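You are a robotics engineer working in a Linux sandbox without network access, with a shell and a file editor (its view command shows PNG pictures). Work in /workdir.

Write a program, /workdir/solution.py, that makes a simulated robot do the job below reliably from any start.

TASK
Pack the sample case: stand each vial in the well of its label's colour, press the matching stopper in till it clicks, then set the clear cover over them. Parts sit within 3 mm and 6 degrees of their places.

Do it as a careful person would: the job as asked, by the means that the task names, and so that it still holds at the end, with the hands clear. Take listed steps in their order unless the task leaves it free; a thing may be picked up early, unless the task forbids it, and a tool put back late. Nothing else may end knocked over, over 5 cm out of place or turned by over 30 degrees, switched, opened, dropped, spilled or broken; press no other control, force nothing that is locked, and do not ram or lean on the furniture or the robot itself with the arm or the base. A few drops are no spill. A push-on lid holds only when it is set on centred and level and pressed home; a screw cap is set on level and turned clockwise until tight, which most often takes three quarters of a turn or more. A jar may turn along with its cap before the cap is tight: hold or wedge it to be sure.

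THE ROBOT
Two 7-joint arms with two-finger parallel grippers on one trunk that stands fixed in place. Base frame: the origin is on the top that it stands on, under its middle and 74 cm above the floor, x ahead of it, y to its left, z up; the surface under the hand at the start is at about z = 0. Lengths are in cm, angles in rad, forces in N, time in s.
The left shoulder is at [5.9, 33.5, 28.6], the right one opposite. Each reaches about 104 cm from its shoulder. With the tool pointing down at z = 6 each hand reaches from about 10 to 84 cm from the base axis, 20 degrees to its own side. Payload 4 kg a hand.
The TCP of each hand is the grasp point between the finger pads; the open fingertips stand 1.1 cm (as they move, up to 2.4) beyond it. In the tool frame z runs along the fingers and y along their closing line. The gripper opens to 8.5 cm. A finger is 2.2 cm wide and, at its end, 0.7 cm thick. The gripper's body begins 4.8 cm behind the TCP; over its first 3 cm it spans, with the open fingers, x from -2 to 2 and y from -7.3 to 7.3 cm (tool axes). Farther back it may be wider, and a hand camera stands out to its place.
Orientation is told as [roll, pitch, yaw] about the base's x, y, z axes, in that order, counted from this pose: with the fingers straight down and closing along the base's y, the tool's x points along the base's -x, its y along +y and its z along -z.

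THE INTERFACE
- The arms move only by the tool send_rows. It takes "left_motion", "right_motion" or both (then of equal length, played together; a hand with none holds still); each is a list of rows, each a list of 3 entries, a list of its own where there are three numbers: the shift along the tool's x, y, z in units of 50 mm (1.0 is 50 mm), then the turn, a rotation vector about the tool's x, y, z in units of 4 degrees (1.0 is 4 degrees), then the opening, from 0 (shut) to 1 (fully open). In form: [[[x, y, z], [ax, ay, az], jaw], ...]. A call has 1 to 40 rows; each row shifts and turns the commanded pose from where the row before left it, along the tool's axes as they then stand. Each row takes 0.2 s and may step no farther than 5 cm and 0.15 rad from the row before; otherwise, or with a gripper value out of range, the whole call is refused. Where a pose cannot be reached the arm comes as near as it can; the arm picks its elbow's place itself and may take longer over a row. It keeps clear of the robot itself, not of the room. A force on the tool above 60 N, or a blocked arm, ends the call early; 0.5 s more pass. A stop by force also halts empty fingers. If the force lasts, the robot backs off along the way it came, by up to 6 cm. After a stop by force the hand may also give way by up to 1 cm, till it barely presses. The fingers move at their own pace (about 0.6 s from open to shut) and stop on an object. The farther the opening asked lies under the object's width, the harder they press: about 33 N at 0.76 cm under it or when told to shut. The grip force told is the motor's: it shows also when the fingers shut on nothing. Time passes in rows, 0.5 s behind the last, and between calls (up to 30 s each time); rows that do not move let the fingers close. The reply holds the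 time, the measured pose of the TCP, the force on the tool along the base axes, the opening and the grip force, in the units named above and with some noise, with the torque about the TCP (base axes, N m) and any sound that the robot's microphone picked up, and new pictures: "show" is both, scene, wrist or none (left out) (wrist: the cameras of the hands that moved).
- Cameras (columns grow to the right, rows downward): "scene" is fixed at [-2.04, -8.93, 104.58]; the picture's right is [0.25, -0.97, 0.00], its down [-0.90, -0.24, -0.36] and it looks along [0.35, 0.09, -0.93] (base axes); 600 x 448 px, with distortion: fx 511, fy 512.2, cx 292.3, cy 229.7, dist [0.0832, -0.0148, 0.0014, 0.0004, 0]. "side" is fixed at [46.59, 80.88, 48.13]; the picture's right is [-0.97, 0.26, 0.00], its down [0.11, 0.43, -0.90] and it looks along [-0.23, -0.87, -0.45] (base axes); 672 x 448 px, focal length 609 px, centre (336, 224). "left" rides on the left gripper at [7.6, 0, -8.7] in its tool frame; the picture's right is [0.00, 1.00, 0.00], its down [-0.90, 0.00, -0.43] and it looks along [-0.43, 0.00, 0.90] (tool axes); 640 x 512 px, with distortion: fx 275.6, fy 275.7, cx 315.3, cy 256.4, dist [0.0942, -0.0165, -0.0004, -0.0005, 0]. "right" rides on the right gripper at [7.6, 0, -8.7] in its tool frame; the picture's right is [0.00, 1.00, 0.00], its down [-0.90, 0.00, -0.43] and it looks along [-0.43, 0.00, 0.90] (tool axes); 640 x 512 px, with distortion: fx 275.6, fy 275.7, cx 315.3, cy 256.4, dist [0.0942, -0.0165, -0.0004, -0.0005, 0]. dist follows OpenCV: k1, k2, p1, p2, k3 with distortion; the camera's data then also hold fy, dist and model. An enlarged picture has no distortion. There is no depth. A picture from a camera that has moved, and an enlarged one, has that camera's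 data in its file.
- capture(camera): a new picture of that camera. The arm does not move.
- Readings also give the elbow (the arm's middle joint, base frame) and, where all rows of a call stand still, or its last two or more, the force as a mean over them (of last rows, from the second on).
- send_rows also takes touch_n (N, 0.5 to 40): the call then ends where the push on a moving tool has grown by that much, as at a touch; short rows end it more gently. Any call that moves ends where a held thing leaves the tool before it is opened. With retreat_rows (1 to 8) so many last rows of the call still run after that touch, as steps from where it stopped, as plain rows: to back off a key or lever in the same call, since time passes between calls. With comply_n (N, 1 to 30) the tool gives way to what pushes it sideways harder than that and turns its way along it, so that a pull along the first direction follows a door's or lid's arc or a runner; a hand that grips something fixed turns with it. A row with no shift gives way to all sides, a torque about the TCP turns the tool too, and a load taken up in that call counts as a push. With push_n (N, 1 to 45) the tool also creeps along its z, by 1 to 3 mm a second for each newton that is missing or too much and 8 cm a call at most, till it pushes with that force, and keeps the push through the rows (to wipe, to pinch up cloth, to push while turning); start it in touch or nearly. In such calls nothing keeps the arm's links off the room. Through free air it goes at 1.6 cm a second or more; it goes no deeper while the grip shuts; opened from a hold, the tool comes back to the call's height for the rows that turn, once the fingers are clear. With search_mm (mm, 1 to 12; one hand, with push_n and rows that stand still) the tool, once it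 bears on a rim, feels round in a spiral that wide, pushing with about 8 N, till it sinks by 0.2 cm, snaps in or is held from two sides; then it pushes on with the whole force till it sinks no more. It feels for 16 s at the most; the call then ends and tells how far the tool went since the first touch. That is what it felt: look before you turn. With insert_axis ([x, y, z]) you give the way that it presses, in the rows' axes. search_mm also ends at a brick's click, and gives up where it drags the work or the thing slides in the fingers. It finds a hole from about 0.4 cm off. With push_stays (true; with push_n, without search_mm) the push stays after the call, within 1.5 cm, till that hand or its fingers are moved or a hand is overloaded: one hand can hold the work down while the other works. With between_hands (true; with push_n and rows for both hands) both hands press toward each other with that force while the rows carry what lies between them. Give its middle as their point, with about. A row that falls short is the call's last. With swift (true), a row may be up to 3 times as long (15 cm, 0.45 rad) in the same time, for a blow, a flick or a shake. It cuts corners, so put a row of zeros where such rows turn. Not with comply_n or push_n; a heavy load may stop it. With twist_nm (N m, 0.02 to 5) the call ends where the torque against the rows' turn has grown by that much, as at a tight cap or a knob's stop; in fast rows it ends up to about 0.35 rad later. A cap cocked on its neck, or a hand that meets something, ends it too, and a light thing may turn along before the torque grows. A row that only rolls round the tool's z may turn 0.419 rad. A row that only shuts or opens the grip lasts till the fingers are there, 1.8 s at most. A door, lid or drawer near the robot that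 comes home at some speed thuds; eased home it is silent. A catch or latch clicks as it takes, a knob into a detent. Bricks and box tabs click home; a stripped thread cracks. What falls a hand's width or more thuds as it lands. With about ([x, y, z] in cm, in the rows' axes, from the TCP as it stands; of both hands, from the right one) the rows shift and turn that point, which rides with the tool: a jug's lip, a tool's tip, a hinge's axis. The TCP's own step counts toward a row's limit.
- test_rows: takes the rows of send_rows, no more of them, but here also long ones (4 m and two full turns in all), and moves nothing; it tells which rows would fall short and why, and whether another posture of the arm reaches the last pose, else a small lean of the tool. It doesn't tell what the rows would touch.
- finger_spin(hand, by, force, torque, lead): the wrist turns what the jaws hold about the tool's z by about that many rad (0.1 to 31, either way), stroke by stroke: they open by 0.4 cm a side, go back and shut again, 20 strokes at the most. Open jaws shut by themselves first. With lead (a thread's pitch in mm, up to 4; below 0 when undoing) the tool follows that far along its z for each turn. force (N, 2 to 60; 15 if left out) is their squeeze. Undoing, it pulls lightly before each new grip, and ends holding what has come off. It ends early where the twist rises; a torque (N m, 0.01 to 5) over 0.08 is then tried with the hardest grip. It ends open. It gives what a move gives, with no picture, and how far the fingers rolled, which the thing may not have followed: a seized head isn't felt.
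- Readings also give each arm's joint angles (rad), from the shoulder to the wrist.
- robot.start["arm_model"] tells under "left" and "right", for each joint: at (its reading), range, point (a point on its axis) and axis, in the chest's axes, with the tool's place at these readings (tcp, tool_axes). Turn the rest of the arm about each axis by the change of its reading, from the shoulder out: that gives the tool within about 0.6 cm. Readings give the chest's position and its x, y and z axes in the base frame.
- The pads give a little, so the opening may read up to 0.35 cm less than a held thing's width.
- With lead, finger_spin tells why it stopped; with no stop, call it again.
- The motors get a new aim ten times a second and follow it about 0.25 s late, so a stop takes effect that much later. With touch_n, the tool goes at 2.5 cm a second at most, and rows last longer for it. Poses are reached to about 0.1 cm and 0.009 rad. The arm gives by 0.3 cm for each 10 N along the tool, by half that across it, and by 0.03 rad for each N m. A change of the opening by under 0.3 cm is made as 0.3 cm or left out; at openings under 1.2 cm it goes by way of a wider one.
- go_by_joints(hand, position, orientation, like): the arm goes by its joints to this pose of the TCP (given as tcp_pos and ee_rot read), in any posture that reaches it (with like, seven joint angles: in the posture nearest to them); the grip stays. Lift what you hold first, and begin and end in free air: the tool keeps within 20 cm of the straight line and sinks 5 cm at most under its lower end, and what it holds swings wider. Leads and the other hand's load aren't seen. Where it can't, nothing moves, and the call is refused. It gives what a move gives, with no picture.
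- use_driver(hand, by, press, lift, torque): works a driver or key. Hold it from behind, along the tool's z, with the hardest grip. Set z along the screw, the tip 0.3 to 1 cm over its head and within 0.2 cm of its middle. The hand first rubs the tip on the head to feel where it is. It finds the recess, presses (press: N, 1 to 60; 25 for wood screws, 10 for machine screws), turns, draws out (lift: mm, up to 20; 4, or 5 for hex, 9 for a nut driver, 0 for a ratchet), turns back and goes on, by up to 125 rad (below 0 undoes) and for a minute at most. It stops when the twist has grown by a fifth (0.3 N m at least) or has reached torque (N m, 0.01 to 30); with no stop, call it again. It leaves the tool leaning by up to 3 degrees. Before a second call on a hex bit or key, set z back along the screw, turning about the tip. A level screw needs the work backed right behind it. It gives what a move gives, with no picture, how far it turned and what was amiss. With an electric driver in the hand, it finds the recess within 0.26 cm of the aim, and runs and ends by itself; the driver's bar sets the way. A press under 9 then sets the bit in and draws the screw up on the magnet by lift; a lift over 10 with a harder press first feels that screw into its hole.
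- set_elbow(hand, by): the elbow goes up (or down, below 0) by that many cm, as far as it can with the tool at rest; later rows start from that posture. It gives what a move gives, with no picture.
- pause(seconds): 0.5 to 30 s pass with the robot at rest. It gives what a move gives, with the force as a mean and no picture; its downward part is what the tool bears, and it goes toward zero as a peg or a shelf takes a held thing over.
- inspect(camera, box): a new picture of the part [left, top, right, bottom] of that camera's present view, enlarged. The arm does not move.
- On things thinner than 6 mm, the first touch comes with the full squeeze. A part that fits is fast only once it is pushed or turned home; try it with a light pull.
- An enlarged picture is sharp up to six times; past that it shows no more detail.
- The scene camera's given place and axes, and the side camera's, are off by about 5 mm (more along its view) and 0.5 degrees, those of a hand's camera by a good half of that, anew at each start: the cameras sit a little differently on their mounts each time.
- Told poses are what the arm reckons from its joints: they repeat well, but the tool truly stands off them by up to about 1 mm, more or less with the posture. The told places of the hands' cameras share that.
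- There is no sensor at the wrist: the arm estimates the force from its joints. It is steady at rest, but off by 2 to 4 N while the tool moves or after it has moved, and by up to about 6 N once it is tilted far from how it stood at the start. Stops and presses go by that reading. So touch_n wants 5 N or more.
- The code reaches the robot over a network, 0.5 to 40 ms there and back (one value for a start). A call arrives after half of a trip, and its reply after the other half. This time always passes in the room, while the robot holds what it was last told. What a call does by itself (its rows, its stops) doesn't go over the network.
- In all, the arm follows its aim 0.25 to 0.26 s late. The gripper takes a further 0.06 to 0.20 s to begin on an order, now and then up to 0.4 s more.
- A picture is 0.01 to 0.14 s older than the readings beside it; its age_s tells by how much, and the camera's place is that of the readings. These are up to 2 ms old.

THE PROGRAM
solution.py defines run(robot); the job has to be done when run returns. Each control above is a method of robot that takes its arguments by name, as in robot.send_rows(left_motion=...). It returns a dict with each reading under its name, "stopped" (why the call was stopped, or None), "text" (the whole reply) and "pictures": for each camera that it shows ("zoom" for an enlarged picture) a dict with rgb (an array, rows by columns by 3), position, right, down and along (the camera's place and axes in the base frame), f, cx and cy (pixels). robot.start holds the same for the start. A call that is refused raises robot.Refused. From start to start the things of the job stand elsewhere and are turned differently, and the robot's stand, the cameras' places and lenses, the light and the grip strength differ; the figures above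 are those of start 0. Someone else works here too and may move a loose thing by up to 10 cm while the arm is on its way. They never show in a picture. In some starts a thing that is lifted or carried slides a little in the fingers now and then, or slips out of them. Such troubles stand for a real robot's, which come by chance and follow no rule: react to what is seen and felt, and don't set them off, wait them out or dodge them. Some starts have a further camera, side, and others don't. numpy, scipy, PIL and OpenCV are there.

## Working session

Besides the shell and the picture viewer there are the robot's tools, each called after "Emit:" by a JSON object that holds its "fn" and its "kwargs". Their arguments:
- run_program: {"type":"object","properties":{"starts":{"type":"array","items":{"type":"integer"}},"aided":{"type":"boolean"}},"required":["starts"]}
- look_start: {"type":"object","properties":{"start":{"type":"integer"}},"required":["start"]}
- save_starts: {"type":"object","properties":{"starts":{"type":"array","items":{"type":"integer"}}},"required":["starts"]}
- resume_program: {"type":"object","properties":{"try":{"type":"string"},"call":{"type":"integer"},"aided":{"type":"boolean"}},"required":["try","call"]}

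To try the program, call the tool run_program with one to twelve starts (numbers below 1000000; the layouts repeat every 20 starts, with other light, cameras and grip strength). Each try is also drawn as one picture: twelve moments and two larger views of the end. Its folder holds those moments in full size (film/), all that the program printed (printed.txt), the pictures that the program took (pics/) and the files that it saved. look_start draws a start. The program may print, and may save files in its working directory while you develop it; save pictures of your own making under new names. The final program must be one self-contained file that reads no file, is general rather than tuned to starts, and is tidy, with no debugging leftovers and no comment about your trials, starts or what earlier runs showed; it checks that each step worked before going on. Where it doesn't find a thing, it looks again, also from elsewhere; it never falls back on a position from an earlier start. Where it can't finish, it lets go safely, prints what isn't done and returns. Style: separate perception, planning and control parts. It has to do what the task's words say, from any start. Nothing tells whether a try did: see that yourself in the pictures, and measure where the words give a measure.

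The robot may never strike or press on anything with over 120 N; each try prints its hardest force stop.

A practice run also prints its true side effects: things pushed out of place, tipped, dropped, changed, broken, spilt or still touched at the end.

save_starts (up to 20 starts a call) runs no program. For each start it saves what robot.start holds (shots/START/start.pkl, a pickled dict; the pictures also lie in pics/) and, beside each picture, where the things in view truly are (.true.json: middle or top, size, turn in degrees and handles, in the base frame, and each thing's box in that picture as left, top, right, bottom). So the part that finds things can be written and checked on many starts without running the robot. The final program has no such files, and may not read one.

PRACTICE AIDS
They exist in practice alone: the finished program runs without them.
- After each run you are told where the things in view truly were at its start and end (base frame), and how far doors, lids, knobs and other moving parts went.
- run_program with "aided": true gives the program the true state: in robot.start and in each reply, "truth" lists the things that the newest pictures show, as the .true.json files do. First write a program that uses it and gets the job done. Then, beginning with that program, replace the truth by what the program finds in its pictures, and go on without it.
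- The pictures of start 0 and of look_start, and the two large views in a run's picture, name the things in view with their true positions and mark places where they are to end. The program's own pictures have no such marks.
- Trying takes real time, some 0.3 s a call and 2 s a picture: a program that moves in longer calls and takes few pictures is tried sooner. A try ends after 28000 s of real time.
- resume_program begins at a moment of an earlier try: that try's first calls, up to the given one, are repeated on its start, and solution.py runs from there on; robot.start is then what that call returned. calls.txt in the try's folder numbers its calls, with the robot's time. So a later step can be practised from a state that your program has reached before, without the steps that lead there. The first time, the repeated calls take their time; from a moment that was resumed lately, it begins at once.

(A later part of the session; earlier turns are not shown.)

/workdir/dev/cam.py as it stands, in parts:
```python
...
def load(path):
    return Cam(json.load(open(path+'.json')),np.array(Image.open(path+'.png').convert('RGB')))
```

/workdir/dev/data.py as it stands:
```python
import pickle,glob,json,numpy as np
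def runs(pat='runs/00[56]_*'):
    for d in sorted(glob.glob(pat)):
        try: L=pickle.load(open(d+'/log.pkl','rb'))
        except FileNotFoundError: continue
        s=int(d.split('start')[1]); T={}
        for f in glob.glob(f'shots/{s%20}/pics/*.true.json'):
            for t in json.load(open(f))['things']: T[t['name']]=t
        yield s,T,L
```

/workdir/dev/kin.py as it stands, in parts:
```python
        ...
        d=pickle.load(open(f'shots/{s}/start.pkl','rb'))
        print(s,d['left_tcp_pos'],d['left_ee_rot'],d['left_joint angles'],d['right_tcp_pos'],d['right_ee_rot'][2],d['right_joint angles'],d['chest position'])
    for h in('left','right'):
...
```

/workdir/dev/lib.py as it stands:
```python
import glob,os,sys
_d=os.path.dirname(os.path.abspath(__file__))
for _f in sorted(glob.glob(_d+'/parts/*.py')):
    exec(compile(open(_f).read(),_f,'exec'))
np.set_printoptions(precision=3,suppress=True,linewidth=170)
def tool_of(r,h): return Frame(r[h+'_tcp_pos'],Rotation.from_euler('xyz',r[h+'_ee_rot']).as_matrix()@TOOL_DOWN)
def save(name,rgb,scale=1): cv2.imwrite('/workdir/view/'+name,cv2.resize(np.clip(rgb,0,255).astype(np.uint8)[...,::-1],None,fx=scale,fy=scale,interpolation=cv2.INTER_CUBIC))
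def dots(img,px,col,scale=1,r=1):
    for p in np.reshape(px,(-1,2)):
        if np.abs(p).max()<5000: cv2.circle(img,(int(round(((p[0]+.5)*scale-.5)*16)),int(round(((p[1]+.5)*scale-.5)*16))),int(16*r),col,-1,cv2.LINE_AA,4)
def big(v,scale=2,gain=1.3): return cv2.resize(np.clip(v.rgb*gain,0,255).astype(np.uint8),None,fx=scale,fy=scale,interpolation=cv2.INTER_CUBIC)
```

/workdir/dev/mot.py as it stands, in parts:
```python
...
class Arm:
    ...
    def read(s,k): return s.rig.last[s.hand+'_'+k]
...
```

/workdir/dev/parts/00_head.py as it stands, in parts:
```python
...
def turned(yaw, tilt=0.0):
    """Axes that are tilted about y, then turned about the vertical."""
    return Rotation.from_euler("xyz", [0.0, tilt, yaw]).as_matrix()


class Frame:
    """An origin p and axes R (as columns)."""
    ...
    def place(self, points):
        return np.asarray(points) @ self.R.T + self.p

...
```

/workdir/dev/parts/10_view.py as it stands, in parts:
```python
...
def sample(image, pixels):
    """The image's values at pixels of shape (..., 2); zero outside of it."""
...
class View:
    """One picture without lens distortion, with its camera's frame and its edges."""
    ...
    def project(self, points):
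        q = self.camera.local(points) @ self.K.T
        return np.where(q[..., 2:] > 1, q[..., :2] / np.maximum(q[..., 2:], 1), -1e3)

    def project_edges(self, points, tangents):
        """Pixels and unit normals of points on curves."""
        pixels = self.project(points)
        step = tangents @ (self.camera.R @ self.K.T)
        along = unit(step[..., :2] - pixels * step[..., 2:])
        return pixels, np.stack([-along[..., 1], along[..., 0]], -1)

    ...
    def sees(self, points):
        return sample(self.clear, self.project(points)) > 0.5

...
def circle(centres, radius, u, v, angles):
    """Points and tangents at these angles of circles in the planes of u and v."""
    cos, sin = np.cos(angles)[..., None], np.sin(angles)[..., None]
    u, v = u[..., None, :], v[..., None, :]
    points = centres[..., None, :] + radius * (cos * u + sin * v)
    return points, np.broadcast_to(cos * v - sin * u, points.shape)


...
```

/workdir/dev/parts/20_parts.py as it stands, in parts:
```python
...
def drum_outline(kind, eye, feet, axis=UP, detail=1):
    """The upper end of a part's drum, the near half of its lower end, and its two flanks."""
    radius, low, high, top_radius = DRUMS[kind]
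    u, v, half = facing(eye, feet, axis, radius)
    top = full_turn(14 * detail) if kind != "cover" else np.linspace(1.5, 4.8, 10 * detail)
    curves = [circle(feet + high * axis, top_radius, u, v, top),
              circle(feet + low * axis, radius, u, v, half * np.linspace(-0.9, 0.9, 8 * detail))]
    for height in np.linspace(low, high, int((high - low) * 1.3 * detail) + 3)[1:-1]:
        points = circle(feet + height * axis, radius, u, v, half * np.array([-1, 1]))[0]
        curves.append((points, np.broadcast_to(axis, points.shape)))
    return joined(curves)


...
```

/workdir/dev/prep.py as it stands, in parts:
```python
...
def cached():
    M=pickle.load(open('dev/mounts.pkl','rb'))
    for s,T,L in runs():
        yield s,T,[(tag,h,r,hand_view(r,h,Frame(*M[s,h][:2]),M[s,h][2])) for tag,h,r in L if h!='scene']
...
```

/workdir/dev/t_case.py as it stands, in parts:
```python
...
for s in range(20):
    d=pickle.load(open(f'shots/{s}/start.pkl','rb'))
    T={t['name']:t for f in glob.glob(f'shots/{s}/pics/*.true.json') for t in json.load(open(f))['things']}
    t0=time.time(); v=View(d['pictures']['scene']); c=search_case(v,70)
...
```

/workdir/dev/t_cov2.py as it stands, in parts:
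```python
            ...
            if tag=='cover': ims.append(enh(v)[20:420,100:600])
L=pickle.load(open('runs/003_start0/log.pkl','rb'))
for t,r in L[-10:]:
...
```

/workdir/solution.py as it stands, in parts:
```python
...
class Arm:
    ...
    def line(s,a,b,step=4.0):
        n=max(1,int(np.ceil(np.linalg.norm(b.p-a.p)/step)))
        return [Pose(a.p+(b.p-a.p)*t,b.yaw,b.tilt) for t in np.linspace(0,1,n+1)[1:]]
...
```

View /workdir/view/a.png

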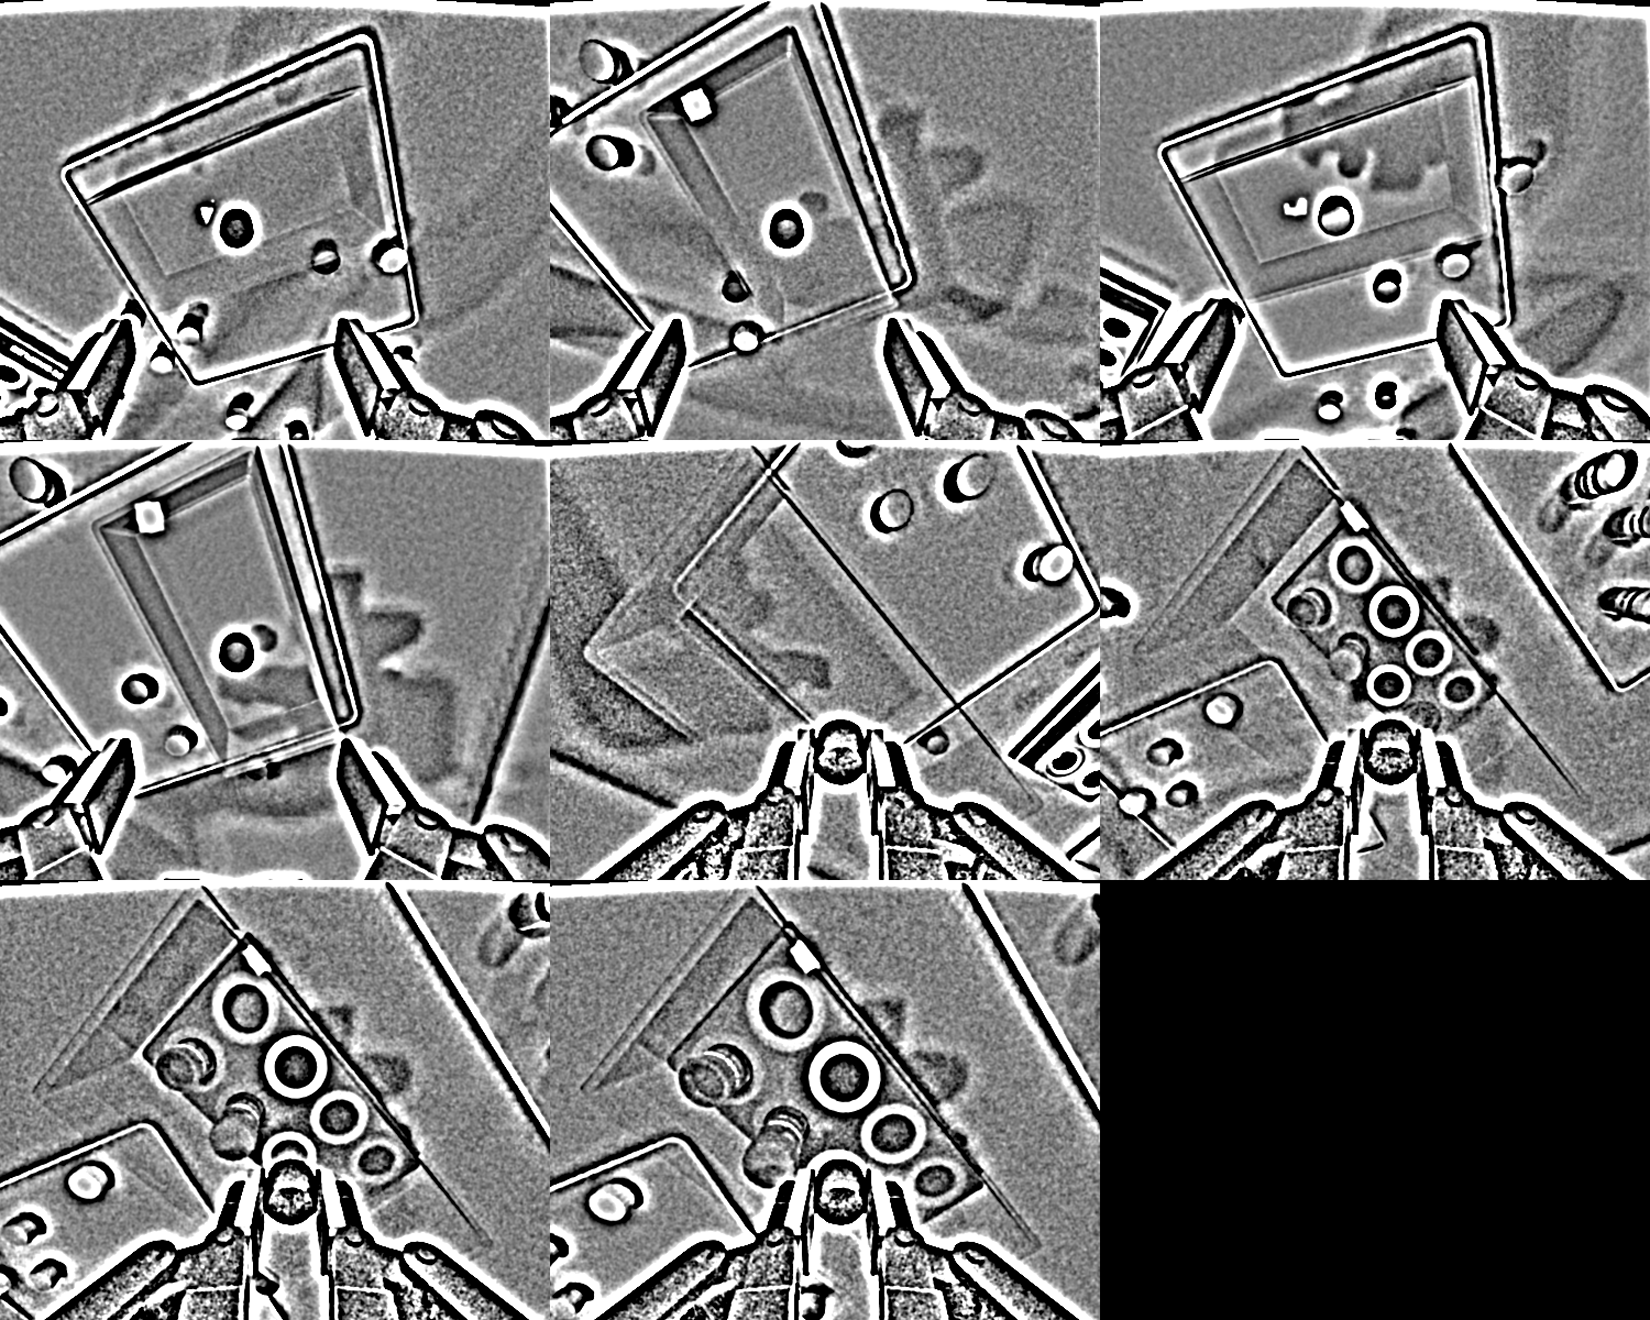

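```bash
cd /workdir && cat > dev/t_cov3.py <<'EOF'
from prep import *
def line_scores(v,P,T):
    px,n=v.project_edges(P,np.broadcast_to(T,P.shape))
    gx,gy=v.gx.sum(2),v.gy.sum(2); m=np.hypot(gx,gy)+2*v.grain
    f=sample(np.dstack([gx/m*v.clear,gy/m*v.clear]),px)
    return (f*n).sum(-1).mean(-1)
offs=np.arange(-0.8,0.5,0.025); hs=np.arange(-0.8,8.6,0.05)
acc={0:[],1:[]}; kn=[]
for s,T,L in cached():
    t=T['case cover']; cov=Frame((*t['centre'][:2],0.4),turned(np.radians(t['yaw'])))
    V=[v for tag,h,r,v in L if h=='right' and v.sees(cov.p+[0,0,8.5]) and np.linalg.norm(v.camera.p[:2]-cov.p[:2])<22]
    def outl(q):
        DRUMS['cover']=(q[2],q[3],q[4],q[2]-0.08)
        return [(v,*drum_outline('cover',v.camera.p,np.array([q[0],q[1],0.4]),detail=4)) for v in V]
    q=fit(outl,(*cov.p[:2],1.1,7.6,9.2),(.3,.3,.2,.5,.5)); kn.append(q[2:]); p=np.array([q[0],q[1],0.4])
    def energy(yaw):
        F=Frame(p,turned(yaw)); e=0
        for v in V:
            for ax in(0,1):
              for sg in(1,-1):
                for z in (0,7.4):
                  o=np.arange(-0.5,0.5,0.04); P=np.zeros((len(o),80,3)); P[...,ax]=np.linspace(-.45,.45,80)*COVER_SIZE[ax]; P[...,1-ax]=sg*(COVER_SIZE[1-ax]/2+o[:,None]); P[...,2]=z
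                  e+=(line_scores(v,F.place(P),F.R[:,ax])**2).sum()*COVER_SIZE[ax]
        return e
    ys=cov.yaw+np.radians(np.arange(-1.2,1.21,0.15)); E=np.array([energy(y) for y in ys]); i=np.clip(E.argmax(),3,13); a=np.polyfit(ys[i-3:i+4]-cov.yaw,E[i-3:i+4],2); yaw=cov.yaw-a[1]/2/a[0]
    print(s,len(V),q[:2]-cov.p[:2],q[2:],np.degrees(yaw-cov.yaw).round(2),(E/E.max())[::2].round(2))
    F=Frame(p,turned(yaw))
    for v in V:
        for ax in(0,1):
            for sg in(1,-1):
                P=np.zeros((len(hs),len(offs),40,3)); P[...,ax]=np.linspace(-.45,.45,40)*COVER_SIZE[ax]; P[...,1-ax]=sg*(COVER_SIZE[1-ax]/2+offs[:,None]); P[...,2]=hs[:,None,None]
                acc[ax].append(np.abs(line_scores(v,F.place(P),F.R[:,ax])))
print(np.median(kn,0))
ims=[]
for ax in(0,1):
    M=np.mean(acc[ax],0); ims.append(cv2.applyColorMap(np.clip(M[::-1]/M.max()*255,0,255).astype(np.uint8),cv2.COLORMAP_JET)[...,::-1])
    pk=(M==ndimage.maximum_filter(M,7))&(M>0.6*M.max())
    print(ax,[(round(offs[j],2),round(hs[i],2),round(M[i,j],2)) for i,j in zip(*np.nonzero(pk))])
save('a.png',cv2.resize(np.hstack(ims),None,fx=0.5,fy=1),5)
EOF
python3 dev/t_cov3.py | sed 's/np.float[0-9]*//g'
```

```text
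Traceback (most recent call last):
  File "/workdir/dev/t_cov3.py", line 15, in <module>
    q=fit(outl,(*cov.p[:2],1.1,7.6,9.2),(.3,.3,.2,.5,.5)); kn.append(q[2:]); p=np.array([q[0],q[1],0.4])
  File "/workdir/dev/parts/10_view.py", line 129, in fit
    slope = np.stack([((pixels_at(scaled + 0.01 * n) - pixels) * normals).sum(1) / 0.01 for n in nudges], 1)
                        ~~~~~~~~~~~~~~~~~~~~~~~~~~~~~^~~~~~~~
ValueError: operands could not be broadcast together with shapes (270,2) (276,2) 
```

View /workdir/view/a.png

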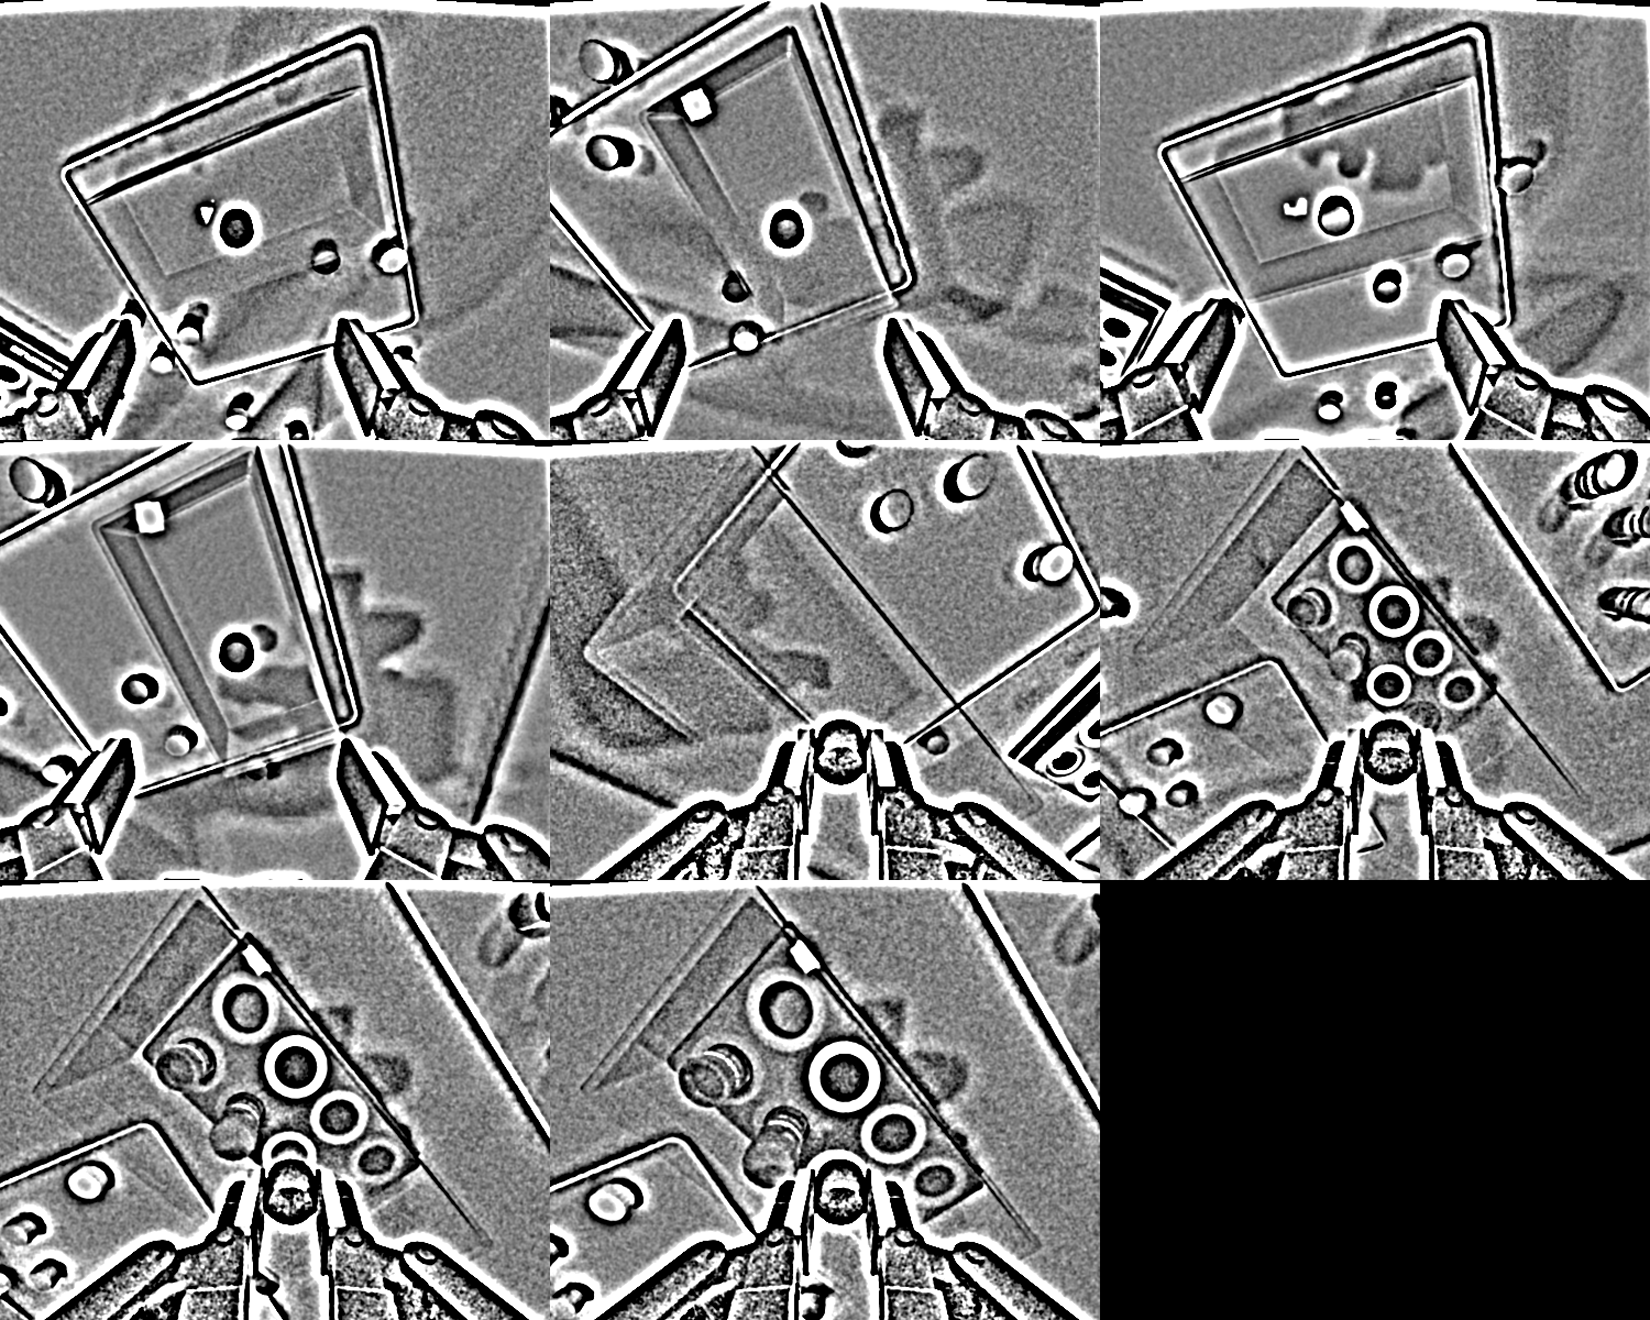

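```bash
cd /workdir && python3 - <<'EOF'
p='dev/parts/20_parts.py'
s=open(p).read()
s=s.replace("np.linspace(low, high, int((high - low) * 1.3 * detail) + 3)[1:-1]","np.linspace(low, high, (4 if kind == \"vial\" else 2) * detail + 2)[1:-1]")
open(p,'w').write(s)
EOF
python3 dev/t_cov3.py | sed 's/np.float[0-9]*//g'
```

```text
12 3 [ 0.075 -0.175] [1.106 7.387 9.131] -0.78 [0.95 1.   0.99 0.94 0.86 0.77 0.68 0.6  0.52]
2 3 [0.026 0.12 ] [1.14  7.266 8.896] 0.19 [0.75 0.83 0.89 0.95 0.99 1.   0.97 0.9  0.82]
21 3 [0.003 0.105] [1.084 7.286 9.067] -0.16 [0.81 0.89 0.96 1.   0.99 0.96 0.9  0.83 0.75]
23 3 [-0.037  0.06 ] [1.141 7.677 9.096] 0.41 [0.68 0.75 0.83 0.9  0.96 1.   0.99 0.95 0.88]
26 3 [0.018 0.046] [1.075 7.504 9.219] 0.66 [0.73 0.79 0.85 0.91 0.95 0.99 1.   0.99 0.98]
27 3 [ 0.097 -0.009] [1.065 7.237 9.087] -0.17 [0.78 0.85 0.93 0.99 0.99 0.92 0.83 0.74 0.67]
29 3 [ 0.085 -0.033] [1.094 7.579 8.981] -0.48 [0.88 0.96 1.   0.99 0.95 0.88 0.82 0.76 0.71]
34 3 [0.118 0.13 ] [1.098 7.492 9.268] -0.45 [0.84 0.92 0.99 0.99 0.92 0.81 0.71 0.63 0.56]
36 3 [-0.052  0.13 ] [1.086 7.258 9.115] 0.01 [0.77 0.84 0.92 0.97 1.   0.98 0.91 0.83 0.75]
38 4 [-0.043  0.049] [1.101 7.305 9.108] -0.5 [0.92 0.97 1.   0.99 0.96 0.9  0.84 0.77 0.7 ]
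[1.096 7.346 9.102]
0 [((0.03), (-0.8), (0.55)), ((0.0), (-0.05), (0.44)), ((-0.35), (0.1), (0.46)), ((-0.47), (0.55), (0.48)), ((-0.55), (1.45), (0.46)), ((0.15), (5.25), (0.43)), ((0.18), (6.15), (0.4)), ((-0.3), (6.9), (0.57)), ((0.1), (6.9), (0.38)), ((-0.12), (7.8), (0.38)), ((-0.15), (8.55), (0.36))]
1 [((0.08), (-0.8), (0.46)), ((-0.27), (0.0), (0.5)), ((0.45), (3.6), (0.39)), ((0.48), (4.2), (0.4)), ((0.25), (4.5), (0.43)), ((0.48), (4.7), (0.47)), ((0.15), (5.0), (0.45)), ((0.45), (5.2), (0.53)), ((0.23), (6.2), (0.57)), ((-0.25), (6.9), (0.56)), ((0.0), (7.25), (0.61)), ((-0.37), (7.65), (0.51)), ((-0.22), (8.25), (0.48))]
```

```bash
cd /workdir && cat > dev/t_lay.py <<'EOF'
from lib import *
import json,pickle
im=np.full((1000,1400,3),255,np.uint8)
f=lambda p:(int(700-p[1]*10),int(800-p[0]*10))
for x in range(-10,80,10): cv2.line(im,f((x,-70)),f((x,70)),(220,220,220)); cv2.putText(im,str(x),f((x,69)),0,.5,(0,0,0))
for y in range(-70,80,10): cv2.line(im,f((-20,y)),f((80,y)),(220,220,220)); cv2.putText(im,str(y),f((-15,y)),0,.5,(0,0,0))
for b in((6,33),(6,-33),(0,0)): cv2.circle(im,f(b),46,(0,0,0),2)
for s in range(20):
    T={t['name']:t for g in glob.glob(f'shots/{s}/pics/*.true.json') for t in json.load(open(g))['things']}
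    for n,t in T.items():
        c={'vial':(0,0,255),'stopper':(255,0,0),'cover':(0,160,0),'case':(160,90,0)}[n.split()[-1]]
        cv2.putText(im,str(s),(f(t['centre'])[0]-6,f(t['centre'])[1]+4),0,.4,c)
save('a.png',im[150:900,100:1300])
L=pickle.load(open('runs/003_start0/log.pkl','rb'))
for t,r in L[34:43]: print(t,r['clock'],r['right_tcp_pos'],r['right_force'],r['right_opening'],r['stopped'],r.get('heard'))
print(L[38][1].keys())
EOF
python3 dev/t_lay.py; sed -n '40,52p' runs/003_start0/calls.txt | cut -c1-260; grep -n "push" runs/003_start0/solution.py
```

```text
touch 46.6 [31.81, -8.49, 9.31] [0.4, -0.6, 1.9] 2.52 stopped in row 7 (right hand): the force on the tool changed by as much as was asked; the commanded pose now lies on the row's line, as far along as the tool got None
push5 48.1 [31.82, -8.5, 9.3] [0.1, -0.5, 3.2] 2.52 None None
push10 49.6 [31.84, -8.5, 9.28] [-1.1, -0.3, 8.4] 2.52 None None
push15 51.1 [31.86, -8.47, 9.27] [-1.8, -1.2, 13.6] 2.52 None None
push20 52.6 [31.81, -8.46, 9.13] [-1.7, -1.6, 19.1] 2.52 None snap
push25 54.1 [31.84, -8.41, 9.09] [-1.8, -2.4, 24.0] 2.52 None None
push30 55.6 [31.86, -8.38, 8.83] [-1.5, -2.6, 26.8] 2.52 None None
open 57.6 [31.84, -8.41, 8.87] [0.5, 0.3, 0.5] 3.87 None None
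up 58.7 [31.86, -8.53, 12.97] [0.5, -0.5, 1.1] 3.87 None None
dict_keys(['stopped', 'text', 'clock', 'left_tcp_pos', 'left_ee_rot', 'left_force', 'left_mean force', 'left_ft_torque', 'left_opening', 'left_grasp_force', 'left_joint angles', 'left_elbow', 'right_tcp_pos', 'right_ee_rot', 'right_force', 'right_mean force', 'right_ft_torque', 'right_opening', 'right_grasp_force', 'right_joint angles', 'right_elbow', "right joints allow a turn about the tool's z of", 'chest position', 'chest axes', 'heard', 'truth', 'pictures'])
40 52.6 s send_rows
41 54.1 s send_rows
42 55.6 s send_rows
43 57.6 s send_rows
44 58.7 s send_rows
45 60.4 s send_rows
46 61.5 s send_rows
47 62.9 s send_rows
48 64.0 s send_rows
49 64.0 s inspect
50 65.3 s send_rows
51 67.3 s send_rows
52 68.4 s send_rows
64:            r=still(h,5,push_n=8,search_mm=4,show='wrist'); say('search',h,r); print(r['text']); tr(r,col+' vial','sample case')
84:            r=still(h,5,push_n=f); say('push%d'%f,h,r)
```

View /workdir/view/a.png

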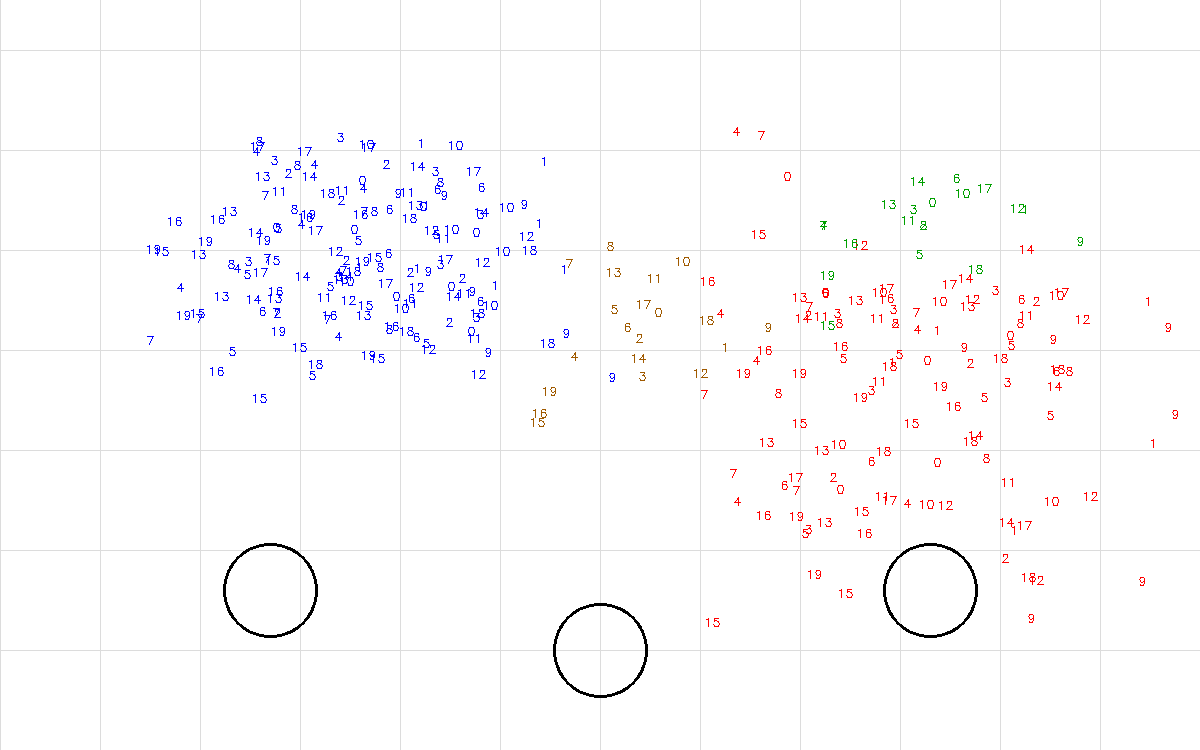

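```bash
cd /workdir && cat > dev/t_wall.py <<'EOF'
from lib import *
import pickle
ims=[]
for s in (15,16,19,7,4,9,1,12):
    d=pickle.load(open(f'shots/{s}/start.pkl','rb'))
    X,Y=np.meshgrid(np.arange(85,-20,-0.25),np.arange(80,-80,-0.3),indexing='ij'); P=np.dstack([X,Y,0*X])
    out=np.zeros(X.shape+(3,),np.float32)
    for k in ('side','scene'):
        if k in d['pictures']:
            v=View(d['pictures'][k]); im=sample(v.rgb,v.project(P)); m=v.sees(P); out[m]=im[m]
    out=np.ascontiguousarray(np.clip(out*1.3,0,255).astype(np.uint8))
    f=lambda x,y:(int((80-y)/0.3),int((85-x)/0.25))
    for x in (0,20,40,60): cv2.line(out,f(x,-80),f(x,80),(255,255,0),1)
    for y in (-60,-40,0,40,60): cv2.line(out,f(-20,y),f(85,y),(255,255,0),1)
    cv2.putText(out,str(s),(5,20),0,.7,(255,0,0),2); ims.append(out)
ims.append(0*ims[0])
save('a.png',np.vstack([np.hstack(ims[i:i+3]) for i in (0,3,6)]))
EOF
python3 dev/t_wall.py
```

```text
(no output)
```

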